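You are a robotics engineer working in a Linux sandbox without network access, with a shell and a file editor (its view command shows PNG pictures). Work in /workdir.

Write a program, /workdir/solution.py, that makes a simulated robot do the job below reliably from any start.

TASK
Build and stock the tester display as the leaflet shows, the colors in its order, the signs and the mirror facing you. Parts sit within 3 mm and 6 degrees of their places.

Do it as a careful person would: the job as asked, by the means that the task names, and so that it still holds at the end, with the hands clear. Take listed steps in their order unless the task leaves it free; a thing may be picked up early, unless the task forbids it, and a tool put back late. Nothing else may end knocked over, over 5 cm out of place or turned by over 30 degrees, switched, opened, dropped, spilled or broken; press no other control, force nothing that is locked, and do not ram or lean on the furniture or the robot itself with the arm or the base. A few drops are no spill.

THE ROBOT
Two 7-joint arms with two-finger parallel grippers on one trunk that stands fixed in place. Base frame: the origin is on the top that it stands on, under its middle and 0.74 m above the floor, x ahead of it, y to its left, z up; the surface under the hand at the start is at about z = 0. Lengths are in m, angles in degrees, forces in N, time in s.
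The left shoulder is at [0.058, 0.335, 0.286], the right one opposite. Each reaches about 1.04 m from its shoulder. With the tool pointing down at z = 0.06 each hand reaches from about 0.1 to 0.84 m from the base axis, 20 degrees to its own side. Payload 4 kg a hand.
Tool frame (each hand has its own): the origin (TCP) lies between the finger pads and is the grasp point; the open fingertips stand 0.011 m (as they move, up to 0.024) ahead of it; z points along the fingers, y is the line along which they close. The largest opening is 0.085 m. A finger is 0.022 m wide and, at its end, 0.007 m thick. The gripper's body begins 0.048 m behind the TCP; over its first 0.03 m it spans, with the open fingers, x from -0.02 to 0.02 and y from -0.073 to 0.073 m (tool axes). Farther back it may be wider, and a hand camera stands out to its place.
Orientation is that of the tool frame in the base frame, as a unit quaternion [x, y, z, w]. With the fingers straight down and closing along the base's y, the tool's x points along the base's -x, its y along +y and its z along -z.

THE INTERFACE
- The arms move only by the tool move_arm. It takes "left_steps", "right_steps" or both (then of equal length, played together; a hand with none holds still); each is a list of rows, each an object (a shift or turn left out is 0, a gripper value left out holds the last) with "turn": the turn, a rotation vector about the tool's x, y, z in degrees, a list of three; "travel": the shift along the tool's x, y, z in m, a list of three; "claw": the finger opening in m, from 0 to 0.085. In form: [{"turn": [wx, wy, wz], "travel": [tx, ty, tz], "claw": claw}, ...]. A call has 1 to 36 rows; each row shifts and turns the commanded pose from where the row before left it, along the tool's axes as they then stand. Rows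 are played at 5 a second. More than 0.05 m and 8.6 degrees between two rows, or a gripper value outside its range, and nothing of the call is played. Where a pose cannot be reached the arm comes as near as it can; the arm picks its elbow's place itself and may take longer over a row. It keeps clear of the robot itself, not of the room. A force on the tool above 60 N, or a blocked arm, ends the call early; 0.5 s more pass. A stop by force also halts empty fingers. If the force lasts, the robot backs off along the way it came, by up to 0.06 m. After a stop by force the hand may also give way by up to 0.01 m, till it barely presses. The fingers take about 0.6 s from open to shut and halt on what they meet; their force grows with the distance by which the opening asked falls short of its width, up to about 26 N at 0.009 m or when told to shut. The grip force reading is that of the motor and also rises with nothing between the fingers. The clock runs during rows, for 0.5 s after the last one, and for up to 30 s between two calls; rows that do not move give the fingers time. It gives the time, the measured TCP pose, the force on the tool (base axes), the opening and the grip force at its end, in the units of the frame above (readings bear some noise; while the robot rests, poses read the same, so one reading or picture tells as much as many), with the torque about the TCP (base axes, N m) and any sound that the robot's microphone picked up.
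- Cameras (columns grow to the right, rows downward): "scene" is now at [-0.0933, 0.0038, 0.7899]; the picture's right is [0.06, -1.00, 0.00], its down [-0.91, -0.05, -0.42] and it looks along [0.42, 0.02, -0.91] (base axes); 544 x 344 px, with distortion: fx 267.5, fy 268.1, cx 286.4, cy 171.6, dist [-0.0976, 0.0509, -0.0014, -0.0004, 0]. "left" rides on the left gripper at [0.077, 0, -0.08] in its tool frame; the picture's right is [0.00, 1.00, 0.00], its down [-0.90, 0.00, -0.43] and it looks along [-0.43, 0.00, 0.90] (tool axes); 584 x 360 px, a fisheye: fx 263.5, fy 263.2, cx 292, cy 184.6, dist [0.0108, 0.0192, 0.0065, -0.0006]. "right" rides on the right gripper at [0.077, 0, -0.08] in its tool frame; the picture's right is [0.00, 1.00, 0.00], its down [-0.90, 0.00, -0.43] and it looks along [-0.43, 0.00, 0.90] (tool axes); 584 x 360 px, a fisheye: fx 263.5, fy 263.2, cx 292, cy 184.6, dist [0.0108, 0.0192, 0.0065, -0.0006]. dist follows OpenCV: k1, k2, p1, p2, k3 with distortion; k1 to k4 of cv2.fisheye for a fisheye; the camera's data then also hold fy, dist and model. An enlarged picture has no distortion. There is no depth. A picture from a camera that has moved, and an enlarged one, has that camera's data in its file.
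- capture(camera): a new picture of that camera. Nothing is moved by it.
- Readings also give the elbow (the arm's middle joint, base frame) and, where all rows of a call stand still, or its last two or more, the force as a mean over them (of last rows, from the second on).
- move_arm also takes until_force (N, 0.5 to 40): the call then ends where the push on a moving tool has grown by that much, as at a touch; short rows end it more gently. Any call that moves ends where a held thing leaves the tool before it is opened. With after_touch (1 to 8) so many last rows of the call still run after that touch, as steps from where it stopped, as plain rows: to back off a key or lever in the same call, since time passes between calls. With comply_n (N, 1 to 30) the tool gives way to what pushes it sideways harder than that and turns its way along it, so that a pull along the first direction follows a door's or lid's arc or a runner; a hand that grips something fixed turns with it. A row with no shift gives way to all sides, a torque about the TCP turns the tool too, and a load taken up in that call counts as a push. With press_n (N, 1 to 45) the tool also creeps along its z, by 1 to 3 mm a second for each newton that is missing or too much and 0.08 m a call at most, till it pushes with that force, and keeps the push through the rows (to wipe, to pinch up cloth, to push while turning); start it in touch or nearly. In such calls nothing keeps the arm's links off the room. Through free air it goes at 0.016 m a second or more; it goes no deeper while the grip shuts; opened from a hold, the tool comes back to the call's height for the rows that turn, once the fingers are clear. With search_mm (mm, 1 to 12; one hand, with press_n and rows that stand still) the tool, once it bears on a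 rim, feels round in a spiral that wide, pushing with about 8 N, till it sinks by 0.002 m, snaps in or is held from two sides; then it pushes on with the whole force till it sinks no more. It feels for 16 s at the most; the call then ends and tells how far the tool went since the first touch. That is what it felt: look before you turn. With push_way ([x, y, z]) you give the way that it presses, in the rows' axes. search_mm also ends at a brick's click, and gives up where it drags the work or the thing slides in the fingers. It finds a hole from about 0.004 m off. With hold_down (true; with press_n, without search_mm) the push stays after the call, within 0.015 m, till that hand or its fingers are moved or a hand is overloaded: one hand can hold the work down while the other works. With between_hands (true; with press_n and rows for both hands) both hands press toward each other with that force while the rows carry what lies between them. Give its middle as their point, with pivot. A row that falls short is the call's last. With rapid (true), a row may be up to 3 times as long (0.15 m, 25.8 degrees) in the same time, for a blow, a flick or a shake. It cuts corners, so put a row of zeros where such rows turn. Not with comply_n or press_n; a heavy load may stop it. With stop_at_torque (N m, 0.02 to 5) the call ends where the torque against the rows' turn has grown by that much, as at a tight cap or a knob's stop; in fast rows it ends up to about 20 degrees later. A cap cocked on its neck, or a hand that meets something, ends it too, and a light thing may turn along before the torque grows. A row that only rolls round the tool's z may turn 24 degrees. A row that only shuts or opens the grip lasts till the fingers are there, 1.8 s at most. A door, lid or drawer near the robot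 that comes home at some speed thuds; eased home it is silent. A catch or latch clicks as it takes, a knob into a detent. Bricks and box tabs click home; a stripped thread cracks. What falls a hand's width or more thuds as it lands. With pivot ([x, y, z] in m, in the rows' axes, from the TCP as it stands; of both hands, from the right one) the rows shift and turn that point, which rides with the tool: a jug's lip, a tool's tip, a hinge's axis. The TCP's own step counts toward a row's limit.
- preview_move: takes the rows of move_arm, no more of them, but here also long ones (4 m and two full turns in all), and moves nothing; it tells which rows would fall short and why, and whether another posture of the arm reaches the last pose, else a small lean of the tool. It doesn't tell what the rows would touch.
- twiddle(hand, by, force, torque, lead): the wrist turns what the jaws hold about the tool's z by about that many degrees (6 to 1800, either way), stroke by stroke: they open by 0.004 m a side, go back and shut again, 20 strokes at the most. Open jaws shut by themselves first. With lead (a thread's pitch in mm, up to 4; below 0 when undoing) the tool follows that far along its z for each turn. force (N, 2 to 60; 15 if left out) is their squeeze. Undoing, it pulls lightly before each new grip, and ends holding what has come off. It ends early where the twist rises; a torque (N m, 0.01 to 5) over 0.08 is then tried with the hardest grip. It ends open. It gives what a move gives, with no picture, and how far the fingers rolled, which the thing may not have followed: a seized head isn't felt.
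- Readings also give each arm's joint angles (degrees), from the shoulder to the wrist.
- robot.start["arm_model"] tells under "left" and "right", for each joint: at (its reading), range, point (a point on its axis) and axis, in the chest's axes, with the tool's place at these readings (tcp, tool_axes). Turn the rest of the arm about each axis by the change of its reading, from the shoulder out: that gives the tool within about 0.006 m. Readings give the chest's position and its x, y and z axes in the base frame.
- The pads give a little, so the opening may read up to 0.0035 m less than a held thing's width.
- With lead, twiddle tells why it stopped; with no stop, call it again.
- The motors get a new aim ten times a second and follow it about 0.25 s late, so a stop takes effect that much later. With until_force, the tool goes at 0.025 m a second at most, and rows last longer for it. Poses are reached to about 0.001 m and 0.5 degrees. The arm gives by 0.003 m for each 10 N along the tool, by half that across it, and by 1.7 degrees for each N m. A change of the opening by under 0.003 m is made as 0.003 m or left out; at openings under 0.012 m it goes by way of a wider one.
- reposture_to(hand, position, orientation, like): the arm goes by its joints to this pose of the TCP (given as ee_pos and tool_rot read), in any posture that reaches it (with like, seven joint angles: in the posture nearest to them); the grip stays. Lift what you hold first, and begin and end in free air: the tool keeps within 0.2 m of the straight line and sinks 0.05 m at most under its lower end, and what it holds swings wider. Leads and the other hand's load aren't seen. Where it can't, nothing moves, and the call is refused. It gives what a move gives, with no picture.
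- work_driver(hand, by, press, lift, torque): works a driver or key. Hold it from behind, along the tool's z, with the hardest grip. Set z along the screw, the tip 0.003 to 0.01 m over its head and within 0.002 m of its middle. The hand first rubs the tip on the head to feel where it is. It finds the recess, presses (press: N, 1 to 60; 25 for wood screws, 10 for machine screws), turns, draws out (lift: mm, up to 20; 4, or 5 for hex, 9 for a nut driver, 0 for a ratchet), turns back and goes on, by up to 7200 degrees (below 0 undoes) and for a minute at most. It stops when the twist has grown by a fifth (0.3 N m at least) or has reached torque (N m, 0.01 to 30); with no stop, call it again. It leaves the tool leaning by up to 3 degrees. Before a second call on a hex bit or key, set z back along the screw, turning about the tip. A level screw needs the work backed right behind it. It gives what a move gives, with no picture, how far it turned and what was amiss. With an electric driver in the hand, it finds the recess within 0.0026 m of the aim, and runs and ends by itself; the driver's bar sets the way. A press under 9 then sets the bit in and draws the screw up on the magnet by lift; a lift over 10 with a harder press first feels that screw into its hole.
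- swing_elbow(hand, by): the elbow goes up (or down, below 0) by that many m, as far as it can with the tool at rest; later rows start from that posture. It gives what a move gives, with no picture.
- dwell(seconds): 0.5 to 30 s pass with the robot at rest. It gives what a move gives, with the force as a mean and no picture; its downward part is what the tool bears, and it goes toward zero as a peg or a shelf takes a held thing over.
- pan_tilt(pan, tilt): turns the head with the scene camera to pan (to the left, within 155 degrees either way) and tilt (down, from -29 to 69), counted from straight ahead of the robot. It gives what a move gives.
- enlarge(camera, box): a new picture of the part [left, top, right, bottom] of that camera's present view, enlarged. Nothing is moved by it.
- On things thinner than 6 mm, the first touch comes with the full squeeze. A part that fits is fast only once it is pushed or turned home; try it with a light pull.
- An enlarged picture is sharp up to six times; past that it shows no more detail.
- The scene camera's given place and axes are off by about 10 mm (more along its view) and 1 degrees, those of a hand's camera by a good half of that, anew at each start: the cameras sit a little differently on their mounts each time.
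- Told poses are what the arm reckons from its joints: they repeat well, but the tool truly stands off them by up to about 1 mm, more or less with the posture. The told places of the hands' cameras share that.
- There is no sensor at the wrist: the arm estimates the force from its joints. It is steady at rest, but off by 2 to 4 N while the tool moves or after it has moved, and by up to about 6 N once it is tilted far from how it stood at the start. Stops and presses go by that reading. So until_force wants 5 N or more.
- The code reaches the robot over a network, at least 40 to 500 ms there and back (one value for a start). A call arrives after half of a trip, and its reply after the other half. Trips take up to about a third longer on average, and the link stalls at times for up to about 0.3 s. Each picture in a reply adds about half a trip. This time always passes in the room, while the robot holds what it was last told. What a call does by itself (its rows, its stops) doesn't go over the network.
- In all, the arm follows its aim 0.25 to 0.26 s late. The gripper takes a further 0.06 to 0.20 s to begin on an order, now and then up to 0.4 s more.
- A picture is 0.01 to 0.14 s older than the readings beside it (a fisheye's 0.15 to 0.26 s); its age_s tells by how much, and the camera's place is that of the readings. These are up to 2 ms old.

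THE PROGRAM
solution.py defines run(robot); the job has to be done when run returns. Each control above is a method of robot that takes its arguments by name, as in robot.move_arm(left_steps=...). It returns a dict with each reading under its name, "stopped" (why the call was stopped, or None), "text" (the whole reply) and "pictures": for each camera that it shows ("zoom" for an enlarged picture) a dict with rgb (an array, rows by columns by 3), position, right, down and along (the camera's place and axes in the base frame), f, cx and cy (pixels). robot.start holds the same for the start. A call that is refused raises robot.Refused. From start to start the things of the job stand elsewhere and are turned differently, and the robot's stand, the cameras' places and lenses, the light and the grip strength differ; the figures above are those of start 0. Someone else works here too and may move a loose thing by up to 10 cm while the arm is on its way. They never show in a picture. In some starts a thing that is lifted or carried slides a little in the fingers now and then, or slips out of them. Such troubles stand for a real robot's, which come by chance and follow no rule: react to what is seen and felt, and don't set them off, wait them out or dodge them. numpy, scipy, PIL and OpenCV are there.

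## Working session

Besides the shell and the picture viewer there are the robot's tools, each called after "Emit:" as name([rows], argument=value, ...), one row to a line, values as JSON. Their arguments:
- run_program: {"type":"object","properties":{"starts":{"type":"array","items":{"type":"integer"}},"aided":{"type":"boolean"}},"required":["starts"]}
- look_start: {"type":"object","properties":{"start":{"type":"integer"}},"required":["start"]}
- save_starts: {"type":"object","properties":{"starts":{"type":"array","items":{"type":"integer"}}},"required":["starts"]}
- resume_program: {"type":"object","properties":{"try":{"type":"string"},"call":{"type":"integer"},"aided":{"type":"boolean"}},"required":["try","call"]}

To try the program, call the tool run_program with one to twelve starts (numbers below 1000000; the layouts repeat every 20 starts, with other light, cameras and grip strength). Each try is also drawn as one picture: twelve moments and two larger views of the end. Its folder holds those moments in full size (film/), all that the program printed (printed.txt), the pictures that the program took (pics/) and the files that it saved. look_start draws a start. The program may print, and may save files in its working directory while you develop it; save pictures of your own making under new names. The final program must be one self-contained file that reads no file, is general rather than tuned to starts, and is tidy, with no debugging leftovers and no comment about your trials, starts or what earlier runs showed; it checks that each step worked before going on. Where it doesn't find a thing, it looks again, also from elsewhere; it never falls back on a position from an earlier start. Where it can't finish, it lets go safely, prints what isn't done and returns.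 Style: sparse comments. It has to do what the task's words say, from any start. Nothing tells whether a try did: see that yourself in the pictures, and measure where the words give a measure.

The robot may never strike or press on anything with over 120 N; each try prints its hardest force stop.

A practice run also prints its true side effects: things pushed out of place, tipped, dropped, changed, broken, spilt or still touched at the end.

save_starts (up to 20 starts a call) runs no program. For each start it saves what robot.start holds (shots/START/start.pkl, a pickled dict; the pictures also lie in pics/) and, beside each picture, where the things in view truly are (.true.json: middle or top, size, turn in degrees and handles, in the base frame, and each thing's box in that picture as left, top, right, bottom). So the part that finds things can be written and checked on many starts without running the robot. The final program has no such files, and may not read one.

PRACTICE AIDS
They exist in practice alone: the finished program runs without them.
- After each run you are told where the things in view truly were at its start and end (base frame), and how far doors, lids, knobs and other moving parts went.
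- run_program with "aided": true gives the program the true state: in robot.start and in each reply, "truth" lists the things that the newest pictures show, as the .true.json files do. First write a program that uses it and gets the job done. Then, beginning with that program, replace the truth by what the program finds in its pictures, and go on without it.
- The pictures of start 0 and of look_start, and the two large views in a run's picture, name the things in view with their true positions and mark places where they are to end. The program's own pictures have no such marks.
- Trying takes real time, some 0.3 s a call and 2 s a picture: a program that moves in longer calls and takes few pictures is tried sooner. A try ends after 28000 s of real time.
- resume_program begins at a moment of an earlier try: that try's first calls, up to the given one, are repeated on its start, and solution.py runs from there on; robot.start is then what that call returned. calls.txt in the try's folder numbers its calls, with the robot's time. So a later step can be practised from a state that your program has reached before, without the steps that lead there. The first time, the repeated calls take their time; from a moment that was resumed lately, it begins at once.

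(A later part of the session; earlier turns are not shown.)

View /workdir/tmp/a1.png

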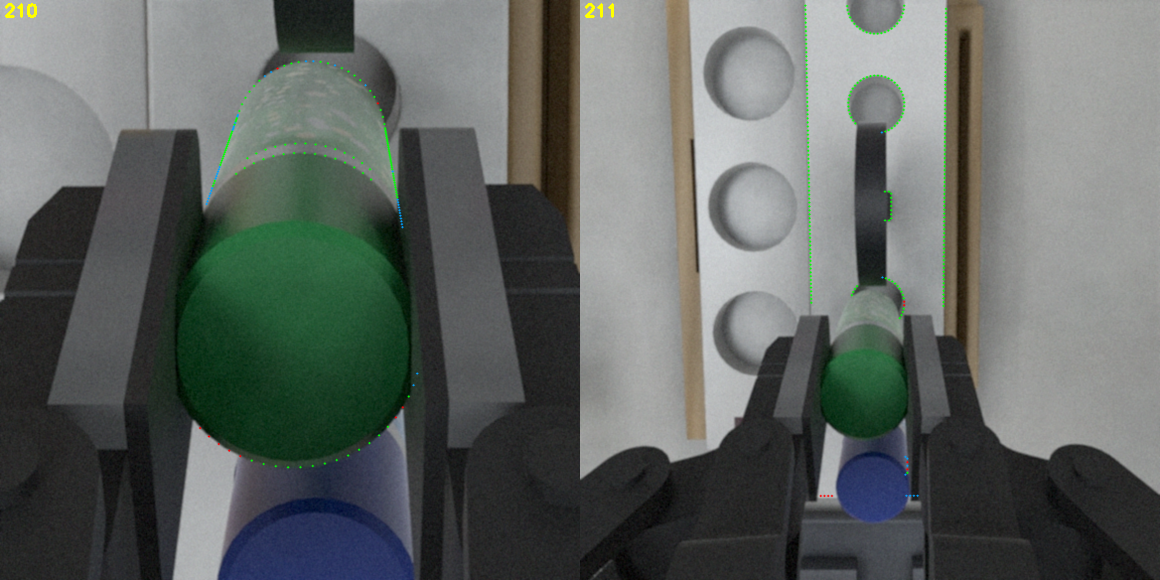

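View /workdir/tmp/a.png

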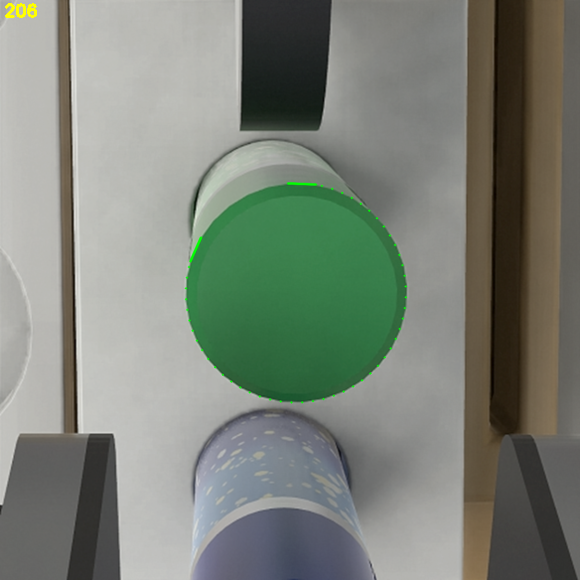

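```bash
cd /workdir; cat tmp/lg.py; cat tmp/tr.py; python tmp/lg.py 018_start56 205 224; python tmp/tr.py 018_start56 "tester tier" 190 240; sed -n 100,134p runs/018_start56/notes.txt; sed -n 160,185p runs/018_start56/notes.txt
```

```text
import sys,pickle,numpy as np
log=pickle.load(open(f'runs/{sys.argv[1]}/log.pkl','rb'))
a,b=(int(sys.argv[2]),int(sys.argv[3])) if len(sys.argv)>3 else (0,10**6)
for i,(n,k,r) in enumerate(log):
    if not a<=i<=b: continue
    h='left' if 'left_steps' in k or k.get('hand')=='left' else 'right'
    if h+'_ee_pos' in r: print(i,n[:4],h[0],len(k.get(h+'_steps',[])),{x:y for x,y in k.items() if 'steps' not in x} or '',r['time'],r[h+'_ee_pos'],r[h+'_tool_rot'],'F',r[h+'_contact_force'],'w',r[h+'_grip_width'],r[h+'_gripper_force'],[round(x) for x in r[h+'_joint angles']] if len(sys.argv)>4 else '',r['stopped'] or '', [l for l in r['text'].split('\n') if not l.startswith(('left_','right_','time','chest','head','left joints','right joints'))] or '')
    else: print(i,n,{x:y for x,y in k.items() if 'steps' not in x},r['text'][:200] if n=='preview_move' else '')
import sys,pickle,numpy as np
log=pickle.load(open(f'runs/{sys.argv[1]}/log.pkl','rb'))
a,b=int(sys.argv[3]),int(sys.argv[4])
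for i in range(a,min(b+1,len(log))):
    n,k,r=log[i]
    t=r.get('truth')
    if t is None: continue
    th=t if isinstance(t,list) else t.get('things',t)
    h='left' if 'left_steps' in k or k.get('hand')=='left' else 'right'
    print(i,n[:4],[(x['centre'],x.get('foot_top_z'),x.get('tilt'),x.get('yaw')) for x in th if sys.argv[2] in x['name']], r.get(h+'_ee_pos') or '', r.get(h+'_contact_force') or '', r.get(h+'_grip_width') or '',(r.get('stopped') or '')[:30])
205 move r 3  373.4 [0.2376, -0.2795, 0.0809] [0.376, 0.91, 0.069, -0.159] F [0.5, -1.0, 0.6] w 0.0201 42.9   
206 move r 7  375.6 [0.2368, -0.2795, 0.117] [0.376, 0.91, 0.069, -0.159] F [0.8, -1.9, -0.7] w 0.0201 43.1   
207 enlarge {'camera': 'right', 'box': [237, 194, 334, 292]} 
208 preview_move {} every row is in reach
209 move r 27  382.8 [0.2658, 0.0676, 0.1866] [0.694, 0.699, 0.119, -0.124] F [0.9, 0.2, 0.8] w 0.0201 42.7   
210 enlarge {'camera': 'right', 'box': [236, 190, 333, 296]} 
211 enlarge {'camera': 'right', 'box': [194, 63, 383, 332]} 
212 move r 5 {'until_force': 6.0} 385.2 [0.2671, 0.069, 0.1749] [0.695, 0.698, 0.121, -0.127] F [-0.5, -0.8, 1.1] w 0.0201 42.7   
213 move r 2  386.3 [0.2672, 0.0693, 0.176] [0.694, 0.699, 0.122, -0.121] F [-0.3, -0.5, -0.7] w 0.0201 42.7   
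214 move r 2  387.4 [0.2679, 0.0675, 0.1763] [0.694, 0.697, 0.12, -0.13] F [2.6, -1.1, -0.3] w 0.0201 42.4   
215 move r 2  388.6 [0.2677, 0.0675, 0.1754] [0.693, 0.698, 0.128, -0.125] F [1.0, -0.4, -0.2] w 0.0201 43.0   
216 move r 2  389.6 [0.2661, 0.0687, 0.1752] [0.698, 0.694, 0.127, -0.122] F [1.3, -0.6, -0.4] w 0.0201 42.4   
217 move r 3  390.9 [0.2681, 0.0673, 0.1751] [0.699, 0.692, 0.122, -0.132] F [1.0, -1.8, 0.2] w 0.0201 42.5   
218 move r 2  392.0 [0.2668, 0.0686, 0.1752] [0.695, 0.697, 0.126, -0.123] F [0.2, -2.2, -0.4] w 0.0201 43.2   
219 move r 22 {'until_force': 6.0} 395.9 [0.2668, 0.0693, 0.163] [0.695, 0.697, 0.126, -0.123] F [2.2, -1.2, 4.3] w 0.0201 42.7  stopped in row 16 (right hand): the force on the tool changed by as much as was asked; the commanded pose now lies on the row's line, as far along as the tool got ["stopped in row 16 (right hand): the force on the tool changed by as much as was asked; the commanded pose now lies on the row's line, as far along as the tool got"]
220 move r 3  397.6 [0.2668, 0.0693, 0.163] [0.695, 0.697, 0.126, -0.123] F [2.1, -0.9, 3.6] w 0.0285 0.1   
221 move r 8  399.9 [0.267, 0.052, 0.2097] [0.695, 0.697, 0.126, -0.123] F [-0.3, -1.4, 0.4] w 0.0285 0.0   
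222 enlarge {'camera': 'right', 'box': [238, 166, 335, 226]} 
223 preview_move {} every row is in reach
224 move r 5  403.3 [0.2673, 0.0511, 0.3096] [0.696, 0.696, 0.126, -0.124] F [0.6, -1.5, -0.2] w 0.0285 0.1   
190 move [([0.267, 0.11, 0.088], [0.08, 0.096], 0, -90.0)] [0.2655, 0.0369, 0.1756] [0.8, 0.2, 0.1] 0.0201 
191 move [([0.267, 0.109, 0.088], [0.08, 0.096], 0, -90.0)] [0.2656, 0.0373, 0.1614] [3.0, -0.7, 0.9] 0.0201 stopped in row 18 (right hand)
192 move [([0.267, 0.11, 0.088], [0.08, 0.096], 0, -90.0)] [0.2656, 0.0372, 0.1614] [2.5, -1.2, 0.2] 0.0285 
193 move [([0.267, 0.11, 0.088], [0.08, 0.096], 0, -90.0)] [0.2659, 0.0367, 0.2118] [2.3, 0.8, 0.8] 0.0285 
194 enla [([0.267, 0.11, 0.088], [0.08, 0.096], 0, -90.0)]    
195 prev [([0.267, 0.11, 0.088], [0.08, 0.096], 0, -90.0)]    
196 move [([0.267, 0.11, 0.088], [0.08, 0.096], 0, -90.0)] [0.2565, -0.2983, 0.2689] [0.8, 0.0, -1.3] 0.0384 
197 repo [([0.267, 0.11, 0.088], [0.08, 0.096], 0, -90.0)] [0.2562, -0.2979, 0.2688] [0.5, -1.9, 0.7] 0.0384 
198 prev [([0.267, 0.11, 0.088], [0.08, 0.096], 0, -90.0)]    
199 enla [([0.267, 0.11, 0.088], [0.08, 0.096], 0, -90.0)]    
200 move [([0.267, 0.11, 0.088], [0.08, 0.096], 0, -90.0)] [0.2562, -0.2974, 0.1504] [0.7, -2.1, 0.1] 0.0384 
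201 enla [([0.267, 0.11, 0.088], [0.08, 0.096], 0, -90.0)]    
202 move [([0.267, 0.11, 0.088], [0.08, 0.096], 0, -90.0)] [0.2449, -0.2872, 0.1089] [2.1, -0.6, 1.4] 0.0384 
203 enla [([0.267, 0.11, 0.088], [0.08, 0.096], 0, -90.0)]    
204 move [([0.267, 0.11, 0.088], [0.08, 0.096], 0, -90.0)] [0.2376, -0.2795, 0.0809] [0.6, -0.7, 0.1] 0.0384 
205 move [([0.267, 0.11, 0.088], [0.08, 0.096], 0, -90.0)] [0.2376, -0.2795, 0.0809] [0.5, -1.0, 0.6] 0.0201 
206 move [([0.267, 0.11, 0.088], [0.08, 0.096], 0, -90.0)] [0.2368, -0.2795, 0.117] [0.8, -1.9, -0.7] 0.0201 
207 enla [([0.267, 0.11, 0.088], [0.08, 0.096], 0, -90.0)]    
208 prev [([0.267, 0.11, 0.088], [0.08, 0.096], 0, -90.0)]    
209 move [([0.267, 0.11, 0.088], [0.08, 0.096], 0, -90.0)] [0.2658, 0.0676, 0.1866] [0.9, 0.2, 0.8] 0.0201 
210 enla [([0.267, 0.11, 0.088], [0.08, 0.096], 0, -90.0)]    
211 enla [([0.267, 0.11, 0.088], [0.08, 0.096], 0, -90.0)]    
212 move [([0.267, 0.11, 0.088], [0.08, 0.096], 0, -90.0)] [0.2671, 0.069, 0.1749] [-0.5, -0.8, 1.1] 0.0201 
213 move [([0.267, 0.11, 0.088], [0.08, 0.096], 0, -90.0)] [0.2672, 0.0693, 0.176] [-0.3, -0.5, -0.7] 0.0201 
214 move [([0.267, 0.11, 0.088], [0.08, 0.096], 0, -90.0)] [0.2679, 0.0675, 0.1763] [2.6, -1.1, -0.3] 0.0201 
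215 move [([0.267, 0.11, 0.088], [0.08, 0.096], 0, -90.0)] [0.2677, 0.0675, 0.1754] [1.0, -0.4, -0.2] 0.0201 
216 move [([0.267, 0.11, 0.088], [0.08, 0.096], 0, -90.0)] [0.2661, 0.0687, 0.1752] [1.3, -0.6, -0.4] 0.0201 
217 move [([0.267, 0.11, 0.088], [0.08, 0.096], 0, -90.0)] [0.2681, 0.0673, 0.1751] [1.0, -1.8, 0.2] 0.0201 
218 move [([0.267, 0.11, 0.088], [0.08, 0.096], 0, -90.0)] [0.2668, 0.0686, 0.1752] [0.2, -2.2, -0.4] 0.0201 
219 move [([0.267, 0.11, 0.088], [0.08, 0.096], 0, -90.0)] [0.2668, 0.0693, 0.163] [2.2, -1.2, 4.3] 0.0201 stopped in row 16 (right hand)
220 move [([0.267, 0.11, 0.088], [0.08, 0.096], 0, -90.0)] [0.2668, 0.0693, 0.163] [2.1, -0.9, 3.6] 0.0285 
221 move [([0.267, 0.11, 0.088], [0.08, 0.096], 0, -90.0)] [0.267, 0.052, 0.2097] [-0.3, -1.4, 0.4] 0.0285 
222 enla [([0.267, 0.11, 0.088], [0.08, 0.096], 0, -90.0)]    
223 prev [([0.267, 0.11, 0.088], [0.08, 0.096], 0, -90.0)]    
224 move [([0.267, 0.11, 0.088], [0.08, 0.096], 0, -90.0)] [0.2673, 0.0511, 0.3096] [0.6, -1.5, -0.2] 0.0285 
225 repo [([0.267, 0.11, 0.088], [0.08, 0.096], 0, -90.0)] [0.2348, -0.1209, 0.3105] [0.4, -1.1, -1.5] 0.0285 
226 move [([0.267, 0.11, 0.088], [0.08, 0.096], 0, -90.0)] [0.2356, -0.1209, 0.2695] [0.4, -0.8, 0.9] 0.0384 
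227 prev [([0.267, 0.11, 0.088], [0.08, 0.096], 0, -90.0)]    
228 enla [([0.267, 0.11, 0.088], [0.08, 0.096], 0, -90.0)]    
229 move [([0.267, 0.11, 0.088], [0.08, 0.096], 0, -90.0)] [0.2329, -0.1212, 0.1554] [0.5, 0.1, 0.6] 0.0384 
230 enla [([0.267, 0.11, 0.088], [0.08, 0.096], 0, -90.0)]    
231 move [([0.267, 0.11, 0.088], [0.08, 0.096], 0, -90.0)] [0.2338, -0.1202, 0.1118] [-0.4, -0.9, -0.2] 0.0384 
232 enla [([0.267, 0.11, 0.088], [0.08, 0.096], 0, -90.0)]    
233 move [([0.267, 0.11, 0.088], [0.08, 0.096], 0, -90.0)] [0.2339, -0.1204, 0.0814] [2.4, 0.3, -0.4] 0.0384 
234 move [([0.267, 0.11, 0.088], [0.08, 0.096], 0, -90.0)] [0.234, -0.1202, 0.0816] [0.9, 0.2, 0.8] 0.0201 
235 move [([0.267, 0.11, 0.088], [0.08, 0.096], 0, -90.0)] [0.2337, -0.1204, 0.1174] [2.7, -1.0, 1.3] 0.0201 
236 enla [([0.267, 0.11, 0.088], [0.08, 0.096], 0, -90.0)]    
237 prev [([0.267, 0.11, 0.088], [0.08, 0.096], 0, -90.0)]    
238 move [([0.267, 0.11, 0.088], [0.08, 0.096], 0, -90.0)] [0.2666, 0.1487, 0.1916] [1.0, -0.3, 0.0] 0.0201 
239 enla [([0.267, 0.11, 0.088], [0.08, 0.096], 0, -90.0)]    
240 enla [([0.267, 0.11, 0.088], [0.08, 0.096], 0, -90.0)]    
  grip right yaw -1 0 lean 0 [-24.  34. -58. 141.  58.  34.  97.] [ 37.  41. -46.  92.  32.  61.  88.]
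  reposture right [-52.5   3.9 -32.6 100.5   2.5  76.3 139.4] [ 296.03 -258.76  270.     -1.21 -179.96   -0.01]
  look 0.61 0.77 [ 295.01 -257.84    4.3    -0.21    0.15    0.48]
  look 0.54 0.76 [ 294.36 -259.15    5.3    -0.49    0.11    0.34]
  look 0.49 0.71 [ 294.32 -259.64    5.16   -0.63    0.08    0.34]
  width 47.5 [-19.9  31.8 -50.1 140.1  54.7  30.4 104. ]
  hold 0.67 [ 0.16 -0.17  0.22 -0.47 -0.26 -0.06]
  -- insert ['right', 'mirror'] after call 157 log 157 wall 386 cpu 19 sim 282
  hold 0.64 [ 0.03 -0.   -0.04  0.01 -0.13  0.05]
  sight 0.99 [-1.12  0.13 -0.07  0.04  0.12  0.33]
  line [-0.36 -0.4  -0.02 -0.11  0.   -0.01] [1 0 0 1 1 0] 0.13
  line [ 0.46  0.06 -0.01  0.23  0.46  0.11] [-1  0  0  0 -1  0] 0.06
  line [-0.26  0.08  0.08  0.35 -0.   -0.01] [0 0 0 0 0 0] 0.26
   [165] stopped: stopped in row 17 (right hand): the force on the tool changed by as mu
  down True [ 0.08  0.14  0.48  0.35 -0.   -0.01] [-0.9 -1.   2.9]
  seated 0.68 [-0.32 -0.04  0.25 -0.73 -0.02 -0.02]
== install ['tester 4'] after call 168 log 168 wall 417 cpu 20 sim 301
  grip right yaw -90 -90 lean 0 [ -4.  31. -63. 142.  53.  35. -12.] [ 25.  35. -54. 104.  32.  59.  -1.]
  look 0.81 0.88 [ 233.36 -171.57    4.73    0.36   -0.02   -0.  ]
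  look 0.82 0.9 [ 233.46 -171.22    5.52    0.57    0.04   -0.  ]
  look 0.79 0.87 [ 233.59 -171.32    5.23    0.62   -0.05    0.  ]
  width 20.099999999999998 [ -0.6  28.2 -55.  141.5  49.1  30.1  -5.3]
  hold 0.81 [-0.17 -0.8   0.42 -0.81 -0.08 -0.  ]
  -- insert ['right', 'tester 4'] after call 181 log 181 wall 454 cpu 22 sim 329
  hold 0.87 [-0.08 -0.22 -0.05 -0.04  0.08  0.  ]
  sight 0.99 [-0.93  0.53 -0.02 -0.08 -0.01 -0.07]
  line [ 0.04  0.6   0.5  -0.18 -0.31  0.23] [ 0  0  0 -1  0  0] 0.08
  line [-0.42  0.69  0.41 -0.18  0.18  0.23] [-1  0  0 -1 -2  0] 0.07
  line [-0.19 -1.    0.11 -1.07 -0.88  0.23] [1 1 0 0 1 0] 0.14
  line [ 0.17  0.28 -0.28 -1.15 -0.47  0.23] [ 0 -1  0  1  0  0] 0.17
  line [ 0.25 -0.05  0.01 -0.58 -0.39  0.23] [1 0 0 0 2 0] 0.1
   [191] stopped: stopped in row 18 (right hand): the force on the tool changed by as mu
  down True [ 0.38  0.33  0.3  -0.58 -0.39  0.23] [ 3.  -0.7  0.9]
  seated 0.81 [ 0.02  0.79  0.63  0.74 -0.19  0.  ]
== install ['tester 3'] after call 194 log 194 wall 485 cpu 22 sim 350
  hold 0.86 [-0.11 -0.62  0.36 -0.62 -0.13  0.  ]
  -- insert ['right', 'tester 2'] after call 236 log 236 wall 588 cpu 27 sim 427
  hold 0.82 [ 0.27  0.14 -0.4   0.17 -0.14  0.  ]
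  sight 1.0 [-1.67 -0.94 -2.   -0.1  -0.01  0.04]
  line [-0.31 -0.18 -0.24  0.05  0.4   0.1 ] [-1  0  0  0 -2  0] 0.18
  line [ 0.09 -0.07  0.45  0.13 -0.65 -0.06] [0 0 0 0 0 0] 0.09
   [243] stopped: stopped in row 19 (right hand): the force on the tool changed by as mu
  down True [ 0.62  0.48  0.14  0.13 -0.65  0.1 ] [ 1.6 -2.2  3.1]
  seated 0.84 [ 0.24  0.99 -0.26  0.49 -0.18  0.  ]
== install ['tester 1'] after call 246 log 246 wall 624 cpu 27 sim 445
  grip right yaw -15 -90 lean 10 [-22.  32. -61. 140.  36.  35.  97.] [ 40.  42. -45.  87.  32.  54.  -1.]
  look 0.88 0.86 [ 234.88 -223.93    4.3     0.17   -0.11   75.  ]
  look 0.81 0.82 [ 233.95 -224.4     5.65    0.63    0.01   75.  ]
  look 0.82 0.87 [ 233.65 -224.7     5.44    0.65    0.2    75.  ]
  width 19.8 [-23.3  34.7 -60.4 139.1  38.2  36.2  97. ]
  hold 0.88 [ 0.   -0.93 -0.08 -0.16 -0.15 -0.  ]
  -- insert ['right', 'tester 1'] after call 260 log 260 wall 658 cpu 29 sim 472
  hold 0.76 [-0.01 -0.03  0.08  0.17 -0.02  0.  ]
  sight 0.98 [ 0.97  0.   -0.23 -0.03 -0.   -0.07]
  line [ 0.93 -0.51  0.25 -0.03 -0.2  -0.18] [-1  0  0  1  0  0] 0.15
  line [ 0.02  0.24  0.17  0.53 -0.12 -0.18] [ 0  1  0 -2  0  0] 0.08
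   [268] stopped: stopped in row 18 (right hand): the force on the tool changed by as mu
  down True [ 0.05  0.5   0.67  0.53 -0.12 -0.18] [ 2.3 -0.7  3. ]
  seated 0.74 [-0.23  0.68  0.16  0.5  -0.23 -0.18]
== install ['pot 1'] after call 271 log 271 wall 696 cpu 30 sim 494
  grip right yaw -120 0 lean 15 [ 18.  39. -50. 141.  48.  39. -50.] [ 59.  48. -41.  92.  53.  61.  59.]
```

```bash
cd /workdir; grep -H "found small sign" runs/01[2-8]*/notes.txt | cut -c6-120; grep -H "TROUBLE\|DROPPED" runs/01[5-8]*/notes.txt | cut -c6-140; cat tmp/su.py; cat tmp/dev.py
```

```text
016_start20/notes.txt:  found small sign 0.85 0.68 [ 389.7  -123.92    3.95    0.     -0.      0.18]
016_start24/notes.txt:  found small sign 0.86 0.66 [ 336.45 -207.16    3.87    0.01   -0.01   -1.97]
016_start25/notes.txt:  found small sign 0.84 0.7 [ 339.05 -123.89    3.94    0.     -0.      0.02]
016_start29/notes.txt:  found small sign 0.81 0.66 [ 333.92 -189.28    3.91    0.01   -0.01    3.76]
016_start29/notes.txt:  found small sign 0.79 0.66 [ 333.57 -189.24    3.89    0.01   -0.01    3.82]
016_start29/notes.txt:  found small sign 0.75 0.79 [ 259.32 -242.34    3.84   -0.01   -0.01    3.32]
016_start29/notes.txt:  found small sign 0.75 0.74 [ 259.35 -244.69    3.91   -0.01   -0.      3.17]
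016_start29/notes.txt:  found small sign 0.5 0.57 [201.7  -25.91   4.    -0.     0.01   1.32]
016_start29/notes.txt:  found small sign 0.3 0.68 [203.52 -26.25   3.99   0.     0.     5.75]
016_start29/notes.txt:  found small sign 0.57 0.74 [203.08 -30.21   3.97   0.01   0.01  -4.71]
016_start30/notes.txt:  found small sign 0.81 0.73 [289.7  -74.01   3.96   0.    -0.     0.07]
016_start30/notes.txt:  found small sign 0.81 0.74 [293.12 -74.13   3.91   0.    -0.     0.46]
016_start30/notes.txt:  found small sign 0.7 0.66 [ 248.93 -179.95    3.93   -0.01   -0.     -0.17]
016_start30/notes.txt:  found small sign 0.66 0.63 [ 248.45 -177.32    3.94   -0.01   -0.01   -0.15]
016_start30/notes.txt:  found small sign 0.77 0.9 [307.84 -81.81   4.02  -0.     0.     0.13]
016_start33/notes.txt:  found small sign 0.82 0.67 [ 290.56 -173.36    3.89    0.01   -0.      0.61]
016_start34/notes.txt:  found small sign 0.84 0.66 [ 338.83 -173.04    3.85    0.01   -0.01    0.68]
016_start35/notes.txt:  found small sign 0.82 0.66 [ 289.35 -222.84    3.95    0.01   -0.      0.29]
016_start36/notes.txt:  found small sign 0.8 0.68 [ 289.85 -143.22    3.91    0.01   -0.      0.37]
016_start37/notes.txt:  found small sign 0.86 0.68 [ 368.85 -157.1     3.89    0.     -0.     -1.66]
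016_start38/notes.txt:  found small sign 0.82 0.69 [ 338.1  -124.08    3.91    0.01   -0.      0.56]
016_start38/notes.txt:  found small sign 0.82 0.7 [ 338.04 -124.15    3.91    0.01   -0.01    0.51]
016_start39/notes.txt:  found small sign 0.84 0.67 [ 339.89 -173.66    3.89    0.01   -0.      0.43]
018_start41/notes.txt:  found small sign 0.81 0.63 [ 389.01 -222.58    3.88    0.01   -0.01    0.36]
018_start41/notes.txt:  found small sign 0.82 0.65 [ 389.09 -222.64    3.8     0.01   -0.01    0.45]
018_start42/notes.txt:  found small sign 0.81 0.67 [ 388.24 -223.92    3.82    0.01   -0.01    0.34]
018_start43/notes.txt:  found small sign 0.85 0.67 [ 389.34 -123.97    3.93    0.     -0.      0.23]
018_start46/notes.txt:  found small sign 0.86 0.68 [ 374.94 -119.09    3.94    0.01   -0.      6.47]
018_start47/notes.txt:  found small sign 0.85 0.67 [ 389.5  -172.67    3.91    0.01   -0.01    0.25]
018_start47/notes.txt:  found small sign 0.84 0.67 [ 389.46 -172.64    3.93    0.     -0.      0.18]
018_start48/notes.txt:  found small sign 0.79 0.64 [ 336.74 -240.29    3.83    0.01   -0.01    2.78]
018_start49/notes.txt:  found small sign 0.82 0.66 [ 335.85 -189.72    3.86    0.01   -0.01    4.09]
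018_start50/notes.txt:  found small sign 0.81 0.72 [290.09 -73.45   3.98   0.     0.     0.15]
018_start51/notes.txt:  found small sign 0.82 0.65 [ 338.94 -222.86    3.93    0.01   -0.      0.55]
018_start52/notes.txt:  found small sign 0.82 0.67 [ 311.29 -184.88    3.85    0.01   -0.01   -0.11]
018_start52/notes.txt:  found small sign 0.82 0.66 [ 311.23 -185.      3.84    0.01   -0.01   -0.1 ]
018_start56/notes.txt:  found small sign 0.85 0.69 [ 291.87 -142.2     3.88    0.01   -0.01    0.88]
018_start56/notes.txt:  found small sign 0.83 0.69 [ 292.   -142.15    3.88    0.01   -0.      0.77]
018_start65/notes.txt:  found small sign 0.8 0.67 [ 337.92 -123.93    3.93    0.01   -0.      0.42]
016_start25/notes.txt:DROPPED the header sign left the fingers
016_start29/notes.txt:TROUBLE the small sign would not go in
016_start29/notes.txt:TROUBLE the small sign does not sit right
016_start29/notes.txt:TROUBLE the small sign is not where it was
016_start29/notes.txt:TROUBLE the small sign is not where it was
016_start29/notes.txt:TROUBLE the header sign does not sit right
016_start29/notes.txt:TROUBLE the header sign would not go in
016_start29/notes.txt:TROUBLE the right hand fell short (out of reach)
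016_start29/notes.txt:TROUBLE the right hand fell short (stopped in row 16 (right hand): the force on the tool passed its limit at 60 N
016_start30/notes.txt:TROUBLE the small sign would not go in
016_start30/notes.txt:TROUBLE the small sign would not go in
016_start30/notes.txt:TROUBLE the small sign is not where it was
016_start30/notes.txt:TROUBLE the small sign is not where it was
016_start30/notes.txt:TROUBLE the header sign would not go in
016_start30/notes.txt:TROUBLE the right hand fell short (out of reach)
016_start30/notes.txt:TROUBLE the right hand fell short (out of reach)
016_start30/notes.txt:TROUBLE the right hand fell short (out of reach)
016_start36/notes.txt:TROUBLE the header sign does not sit right
016_start36/notes.txt:TROUBLE the header sign does not sit right
016_start36/notes.txt:TROUBLE the header sign does not sit right
016_start36/notes.txt:TROUBLE the header sign does not sit right
016_start38/notes.txt:TROUBLE the pot 1 is not where it was
018_start41/notes.txt:TROUBLE the pot 2 is not where it was
018_start47/notes.txt:DROPPED the pot 1 left the fingers
018_start52/notes.txt:TROUBLE the pot 1 is not where it was
018_start56/notes.txt:TROUBLE the pot 1 is not where it was
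import sys,re,glob,os
import numpy as np
for d in sorted(glob.glob('/workdir/runs/%s_start*'%sys.argv[1]),key=lambda s:int(s.split('start')[1])):
    f=d+'/notes.txt' if os.path.exists(d+'/notes.txt') else d+'/printed.txt'
    part='prep'; out=[]
    for l in open(f):
        l=l.rstrip()
        if l.startswith('== install'): part=l.split("'")[1]+'@'+l.split('after call ')[1].split()[0]
        v=re.search(r'\[([-\d. e+]+)\]',l)
        try: v=np.array(v.group(1).split(),float)
        except: v=None
        w=l.split()
        flag=False
        if not w: continue
        if w[0]=='hold': flag=float(w[1])<0.55 or np.abs(v[:3]).max()>2.2 or np.abs(v[3:]).max()>1.5
        elif w[0]=='sight': flag=float(w[1])<0.7 or np.abs(v[:3]).max()>1.8
        elif w[0]=='look': flag=float(w[2])<0.55
        elif w[0]=='down': flag=v[2]>2.2 or v[2]<-2 or w[1]=='False'
        elif w[0]=='seated': flag=float(w[1])<0.55 or np.abs(v[:3]).max()>2
        elif w[0] in('TROUBLE','DROPPED','reposture','preview') or 'LEANT' in l or 'thud' in l or 'Error' in l or 'Not done' in l: flag=True
        if flag: out.append('   %-18s %s'%(part,l.strip()[:int(sys.argv[2]) if len(sys.argv)>2 else 110]))
    print(os.path.basename(d)); print('\n'.join(out))
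import sys,pickle,glob,os,numpy as np,cv2
sys.path.insert(0,'/workdir/tmp')
from lib import sheet
np.set_printoptions(precision=2,suppress=True,linewidth=200)
src=''.join(open(f'/workdir/src/{n}.py').read() for n in ('a_geom','b_parts','c_arm','c_look','d_job','z_dev'))
exec(compile(src,'solution','exec'),globals())
class Run:
    def __init__(s,name):
        d=f'/workdir/runs/{name}/'
        s.log,s.fits,s.states=(pickle.load(open(d+f+'.pkl','rb')) for f in ('log','fits','states'))
        s.cams=s.states[max(s.states)]['cams'] if s.states else None
    def now(s,call):
        now={}
        for n,k,r in s.log[:call+1]: now.update(r)
        return now
    def job(s,call,at=None):
        class R: Refused=RuntimeError; start={}
        st=s.states[max(c for c in s.states if c<=call)]
        job=_restore(R(),st); job.link.now=s.now(call if at is None else at); return job
    def pic(s,call):
        job=s.job(max(call,min(s.states)),call); n,k,r=s.log[call]
        cam={'scene':job.scene,**job.hands}[k['camera']]
        return job,cam,cam.picture(list(r['pictures'].values())[0])
    def fit(s,call): return [f for f in s.fits if f['call']==call][-1]
    def truth(s,call,name,near):
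        ts=[t for t in s.log[call][2].get('truth',[]) if name in t['name']]
        return min(ts,key=lambda t:np.linalg.norm(np.array(t['centre'])-near)) if ts else None
    def stage(s,name):
        """calls at which install / insert of a part began"""
        out=[]
        f=[p for p in ('notes.txt','printed.txt') if os.path.exists(s.dir+p)]
def overlay(p,members,scale=2):
    im=np.uint8(np.clip((np.clip(p.rgb,0,255)/255.)**.8*255,0,255)); im=cv2.resize(im,None,fx=scale,fy=scale,interpolation=cv2.INTER_CUBIC)
    for shape,pose,blockers in members:
        seen=inv(p.pose)@pose
        pts,found,normals,strength=p.find_edges(shape,seen,3,blockers)
        at=p.image_of(carry(seen,pts)); r=((at-found)*normals).sum(1)
        for (u,v),rr,s in zip(at,r,strength):
            cv2.circle(im,(int((scale*u+(scale-1)/2)*8),int((scale*v+(scale-1)/2)*8)),7*scale,(0,255,0) if abs(rr)<1.2 and s>1.5 else (255,0,0) if s>1.5 else (0,160,255),-1,cv2.LINE_AA,3)
    return im
def installs(run):
    """(part name, first call, last call)"""
    d=f'/workdir/runs/{run}/'; f=d+'notes.txt' if os.path.exists(d+'notes.txt') else d+'printed.txt'
    L=[(l.split("'")[1],int(l.split(' log ')[1].split()[0])) for l in open(f) if l.startswith('== install')]
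    return [(n,a,b) for (n,a),(_,b) in zip(L,L[1:]+[(0,10**6)])]
```

```bash
cd /workdir; sed -n '/install \[.header/,$p' runs/016_start36/notes.txt | cut -c1-150 | head -60; python tmp/su.py 018 | head -120
```

```text
== install ['header sign'] after call 417 log 417 wall 1302 cpu 55 sim 767
  grip right yaw -91 -90 lean 0 [-27.  26. -74. 116.  29.  60.  29.] [ 37.  41. -45.  78.  29.  73.   6.]
  look 0.81 0.89 [ 355.37 -199.59    4.14   -0.04   -0.12   -0.32]
  look 0.82 1.0 [ 355.33 -199.98    4.08   -0.06   -0.09   -0.38]
  width 4.0 [-28.8  38.5 -86.3 114.4  41.9  69.1  15.4]
  hold 0.9 [-0.02  0.37 -0.57 -0.32 -0.96  0.37]
  hold 0.85 [-0.13  0.07 -1.16  0.08  0.33 -0.01]
  -- insert ['right', 'header sign'] after call 428 log 428 wall 1328 cpu 55 sim 784
  hold 0.9 [-0.07 -0.12 -0.12 -0.22 -0.59  0.1 ]
  hold 0.85 [ 0.01  0.01 -0.08  0.17  0.44  0.02]
  sight 0.98 [-0.78 -1.26  0.31 -0.03 -0.21 -0.02]
  line [-1.6  -1.3   0.07 -0.23  0.57  0.1 ] [ 0  1  0  0 -1  0] 0.3
  line [ 0.25  0.12  0.07 -0.23 -0.07  0.02] [0 0 0 0 0 0] 0.28
   [436] stopped: stopped in row 9 (right hand): the force on the tool changed by as muc
  down True [ 1.13 -1.97 37.17 -0.55 -0.24  0.1 ] [-0.6  0.1 -0.4]
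   [437] stopped: stopped in row 8 (right hand): the force on the tool changed by as muc
  down True [ 1.13 -2.07 37.07 -0.55 -0.24  0.1 ] [-0.7  0.   0. ]
  hold 0.9 [-0.   -0.06  0.37 -0.15 -0.31  0.02]
  hold 0.85 [ 0.01  0.02 -0.11  0.16  0.45  0.01]
  sight 0.98 [ 0.09 -0.18  0.11 -0.   -0.19  0.03]
  line [-0.66  0.17 -0.24  0.24  0.12  0.04] [-1  0  0  0 -1  0] 0.23
  line [ 0.55 -0.12 -0.41 -0.08 -0.53  0.04] [1 0 0 0 1 0] 0.21
  line [-0.05 -0.83 -0.63 -0.09  0.12  0.04] [0 1 1 0 0 0] 0.22
  line [ 0.12  0.1   0.6  -0.17  0.04  0.04] [ 0  0 -1  0  0  0] 0.17
   [446] stopped: stopped in row 9 (right hand): the force on the tool changed by as muc
  down True [ 0.58 -0.89 37.36 -0.49 -0.13  0.12] [-1.2 -1.5 -0.9]
   [447] stopped: stopped in row 8 (right hand): the force on the tool changed by as muc
  down True [ 0.21 -0.94 37.1  -0.33 -0.13  0.2 ] [-0.4  0.1 -1. ]
  hold 0.91 [ 0.08 -0.02  0.88  0.    0.26 -0.1 ]
  hold 0.97 [ 0.05 -0.    0.33  0.2   0.54  0.02]
  sight 0.98 [-0.13 -0.41  0.05  0.   -0.07 -0.  ]
  line [-1.39 -0.62 -0.38 -0.19  0.31  0.28] [ 0  1  0  0 -1 -1] 0.52
  line [ 1.27  0.97 -0.32 -0.1  -0.26 -0.21] [-3 -1  0  0 -1  0] 0.31
  line [-0.27  0.01 -0.73  0.06 -0.74 -0.21] [2 0 1 0 1 0] 0.32
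  line [ 1.24  0.42  0.45  0.06 -0.74 -0.21] [2 0 0 0 2 0] 0.56
  line [-0.46 -0.57  0.25 -0.03  0.31 -0.21] [-1  1  0  0 -1  0] 0.59
  line [-1.27  1.03  0.16 -0.03  0.31 -0.21] [ 1 -1  0  0  0  1] 0.49
   [460] stopped: stopped in row 11 (right hand): the force on the tool changed by as mu
  down True [ 0.51  0.4   0.68 -0.1   0.06  0.12] [-1.   1.2 -0.2]
  seated 0.88 [0.16 0.97 0.73 0.02 0.4  0.04]
TROUBLE the header sign does not sit right
  grip right yaw -90 -90 lean 4 [ 37.  40. -45.  78.  29.  73.   6.] [ 37.  40. -45.  79.  29.  73.   5.]
  look 0.84 1.0 [307.71 108.68   8.95  -0.06  -0.21  -0.31]
  look 0.81 1.0 [307.49 108.68   8.57  -0.1   -0.17  -0.33]
  width 4.0 [ 34.5  43.7 -52.2  78.   34.4  75.    2.1]
  hold 0.88 [-0.01  0.34  0.74  0.12  0.1   0.02]
  hold 0.93 [-0.03  0.18  1.03  0.   -0.   -0.14]
  -- insert ['right', 'header sign'] after call 495 log 495 wall 1509 cpu 62 sim 896
  hold 0.86 [-0.08 -0.16  0.87  0.01  0.01  0.12]
  hold 0.96 [-0.02  0.19  3.04 -0.03 -0.05 -0.15]
  sight 0.94 [ 0.07 -0.46  0.09 -0.01  0.02 -0.  ]
  line [ 0.    0.49 -1.73  0.18 -0.09  0.09] [ 0  1  2 -1  0  0] 0.83
  line [ 0.02 -0.09  0.02 -0.31 -0.09  0.1 ] [0 0 0 0 0 0] 0.68
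   [503] stopped: stopped in row 15 (right hand): the force on the tool changed by as mu
  down True [ 0.54  0.68 33.15 -0.15 -0.09  0.1 ] [-1.5  1.3 -1.9]
   [505] stopped: stopped in row 9 (right hand): the force on the tool changed by as muc
  down True [ 0.8  -0.55 -1.34 -0.63 -0.26  0.02] [-1.4  0.6 -0.8]
  seated 0.9 [ 0.13  1.13  1.74 -0.05  0.33 -0.16]
TROUBLE the header sign does not sit right
  grip right yaw -91 -90 lean 7 [ 37.  41. -45.  78.  29.  73.   5.] [ 37.  40. -45.  79.  29.  72.   5.]
018_start41
   right side@62      reposture left [-108.7  -32.6 -124.1  114.7  -34.8   50.8   93.7] [ 443.11  213.91  270.   -120.03  134.13    
   pot 2@275          look 0.02 0.02 [ 264.93 -348.37    5.08   -0.11   -0.15  135.  ]
   pot 2@275          TROUBLE the pot 2 is not where it was
018_start42
   right side@64      hold 0.96 [-0.08 -0.65  9.44 -0.11  0.5   0.29]
   pot tier@86        sight 0.68 [-0.26 -0.08 -0.12 -0.04  0.01 -0.13]
   header sign@345    hold 0.97 [-0.    0.24  0.84 -0.19  2.02 -0.04]
   header sign@345    down True [-0.35 -1.49  5.91 -0.06 -0.17  0.05] [-1.3  0.3 -0.8]
018_start43
   prep               reposture left [ -82.6  -40.5 -102.9   87.2  -24.7   86.4   79.9] [ 382.97  144.5   272.05   56.69 -155.75    
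   mirror@139         reposture right [-56.3   4.1 -36.2 101.    2.1  75.6 139.6] [ 392.63 -239.85  270.     -2.65 -179.95   -0.01]
   mirror@139         hold 0.7 [ 0.06  1.1   0.58  1.99  0.15 -0.06]
   header sign@360    hold 0.95 [-0.7   0.46  3.52  0.04  0.1  -0.07]
   header sign@360    down True [ 0.06  0.42 -4.96  0.33 -0.05 -0.19] [-2.2 -0.5  2.9]
018_start46
   prep               reposture left [ -81.9  -40.5 -102.9   86.7  -25.    87.    78.8] [ 385.43  137.01  272.45   56.69 -155.75    
   prep               reposture right [-56.3   4.5 -36.6 100.7   2.6  75.7 139.1] [ 241.72  -99.79  336.93   -0.   -155.     -0.  ]
   mirror@147         reposture right [-69.1   5.4 -50.8 100.7   4.3  75.6 137.2] [ 390.57 -234.88  270.      8.49 -179.78   -0.01]
018_start47
   right side@61      reposture left [-114.2  -29.3 -124.3  119.5  -33.2   47.2   99.2] [ 447.71  275.21  270.   -121.97  132.38   -
   right side@61      hold 1.0 [-0.19 -0.02  6.61  0.42 -0.07 -0.35]
   pot 1@243          DROPPED the pot 1 left the fingers
   header sign@357    hold 1.0 [-0.76  0.37  2.78  0.1   0.17  0.02]
   header sign@357    down True [-0.03 -0.65 -3.27 -0.09  0.26  0.3 ] [-1.5  0.4 -0.7]
018_start48
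   tester 2@213       reposture right [ -97.7  -19.1 -124.1  112.4  -30.9   55.3   78.5] [ 279.18 -221.42  270.   -127.28 -127.28   
018_start49
   small sign@330     down True [-0.49  0.45 13.21 -0.35  0.33  0.06] [0.7 0.2 0.2]
018_start50
   prep               reposture left [ -79.2  -16.8 -130.3  102.1   -1.4   76.6   49.4] [ 290.71  203.31  272.05   56.69 -155.75    
   pot tier@87        reposture right [  8.9  30.7 -46.5 132.3  30.    3.2  14. ] [ 360.   -450.    320.     90.    155.88   -0.  ]
   pot tier@87        reposture left [-43.6   3.4 -22.8 101.    1.3  75.8 140.4] [283.61 532.39 270.   179.28   1.62 -15.55]
018_start51
   tester tier@111    hold 0.95 [ 0.89 -0.08  5.06 -0.33 -0.09 -0.11]
   header sign@355    down True [-0.04 -2.96 37.85 -0.76 -0.13 -0.11] [-0.8  0.8  0.6]
   header sign@355    down True [ 0.29 -1.38  2.66 -0.52 -0.37 -0.12] [-0.5  0.2  1.6]
018_start52
   right side@62      reposture left [-115.7  -21.1 -133.6  126.4  -24.4   41.2   88.9] [ 417.71  248.87  270.   -128.    126.55   -
   mirror@136         hold 0.65 [-0.51  0.54  1.38  1.84  0.06  0.36]
   tester 3@183       seated 0.93 [ 0.72 -6.03  0.46 -4.82 -0.07  0.07]
   tester 1@229       hold 0.93 [-0.43 -0.02  2.68 -0.02 -0.19 -0.  ]
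   pot 1@254          look 0.01 0.0 [ 189.83 -243.3     4.92    0.18    0.15  105.  ]
   pot 1@254          TROUBLE the pot 1 is not where it was
   small sign@339     hold 0.98 [-0.08  0.15  5.07  0.61 -0.14  0.63]
   header sign@364    hold 0.99 [-0.65  0.3   3.06  0.09  0.14  0.09]
018_start56
   prep               reposture left [ -69.6  -28.1 -114.1   95.5  -13.4   81.7   57.5] [ 282.72  144.54  272.1    56.69 -155.75    
   mirror@141         reposture right [-52.5   3.9 -32.6 100.5   2.5  76.3 139.4] [ 296.03 -258.76  270.     -1.21 -179.96   -0.01]
   tester 3@194       sight 0.93 [ 1.85  0.8   2.03  0.19 -0.    0.01]
   tester 2@222       reposture right [ -77.3  -28.6 -106.2  113.7  -54.6   58.2   87. ] [ 235.16 -120.86  270.    127.27  127.27   
   tester 2@222       sight 1.0 [-1.67 -0.94 -2.   -0.1  -0.01  0.04]
   pot 1@271          look 0.03 0.01 [ 165.7  -200.56    5.37   -0.28   -0.1  -120.  ]
   pot 1@271          TROUBLE the pot 1 is not where it was
   pot 1@271          reposture right [ -65.5   63.1 -128.3  100.5   52.2  117.5   65.9] [ 164.16 -117.38  270.     87.81  152.09   
   small sign@364     down True [-0.01  0.08 12.09  0.04 -0.14 -0.24] [ 0.4 -0.9 -0.4]
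   header sign@390    sight 0.92 [-0.26 -3.7   0.49 -0.05  0.02 -1.13]
018_start65
   prep               reposture left [ -77.6  -36.7 -106.9   89.2  -20.9   85.4   71.5] [ 343.45  153.07  272.29   56.69 -155.75    
   mirror@147         reposture right [-40.1   2.8 -18.6 101.4   0.8  75.7 141.3] [ 340.62 -239.86  270.     -1.08 -179.96   -0.02]
   small sign@343     down True [ 0.16  0.44 13.34 -0.07  0.19 -0.16] [ 1.  -0.2  2.9]
```

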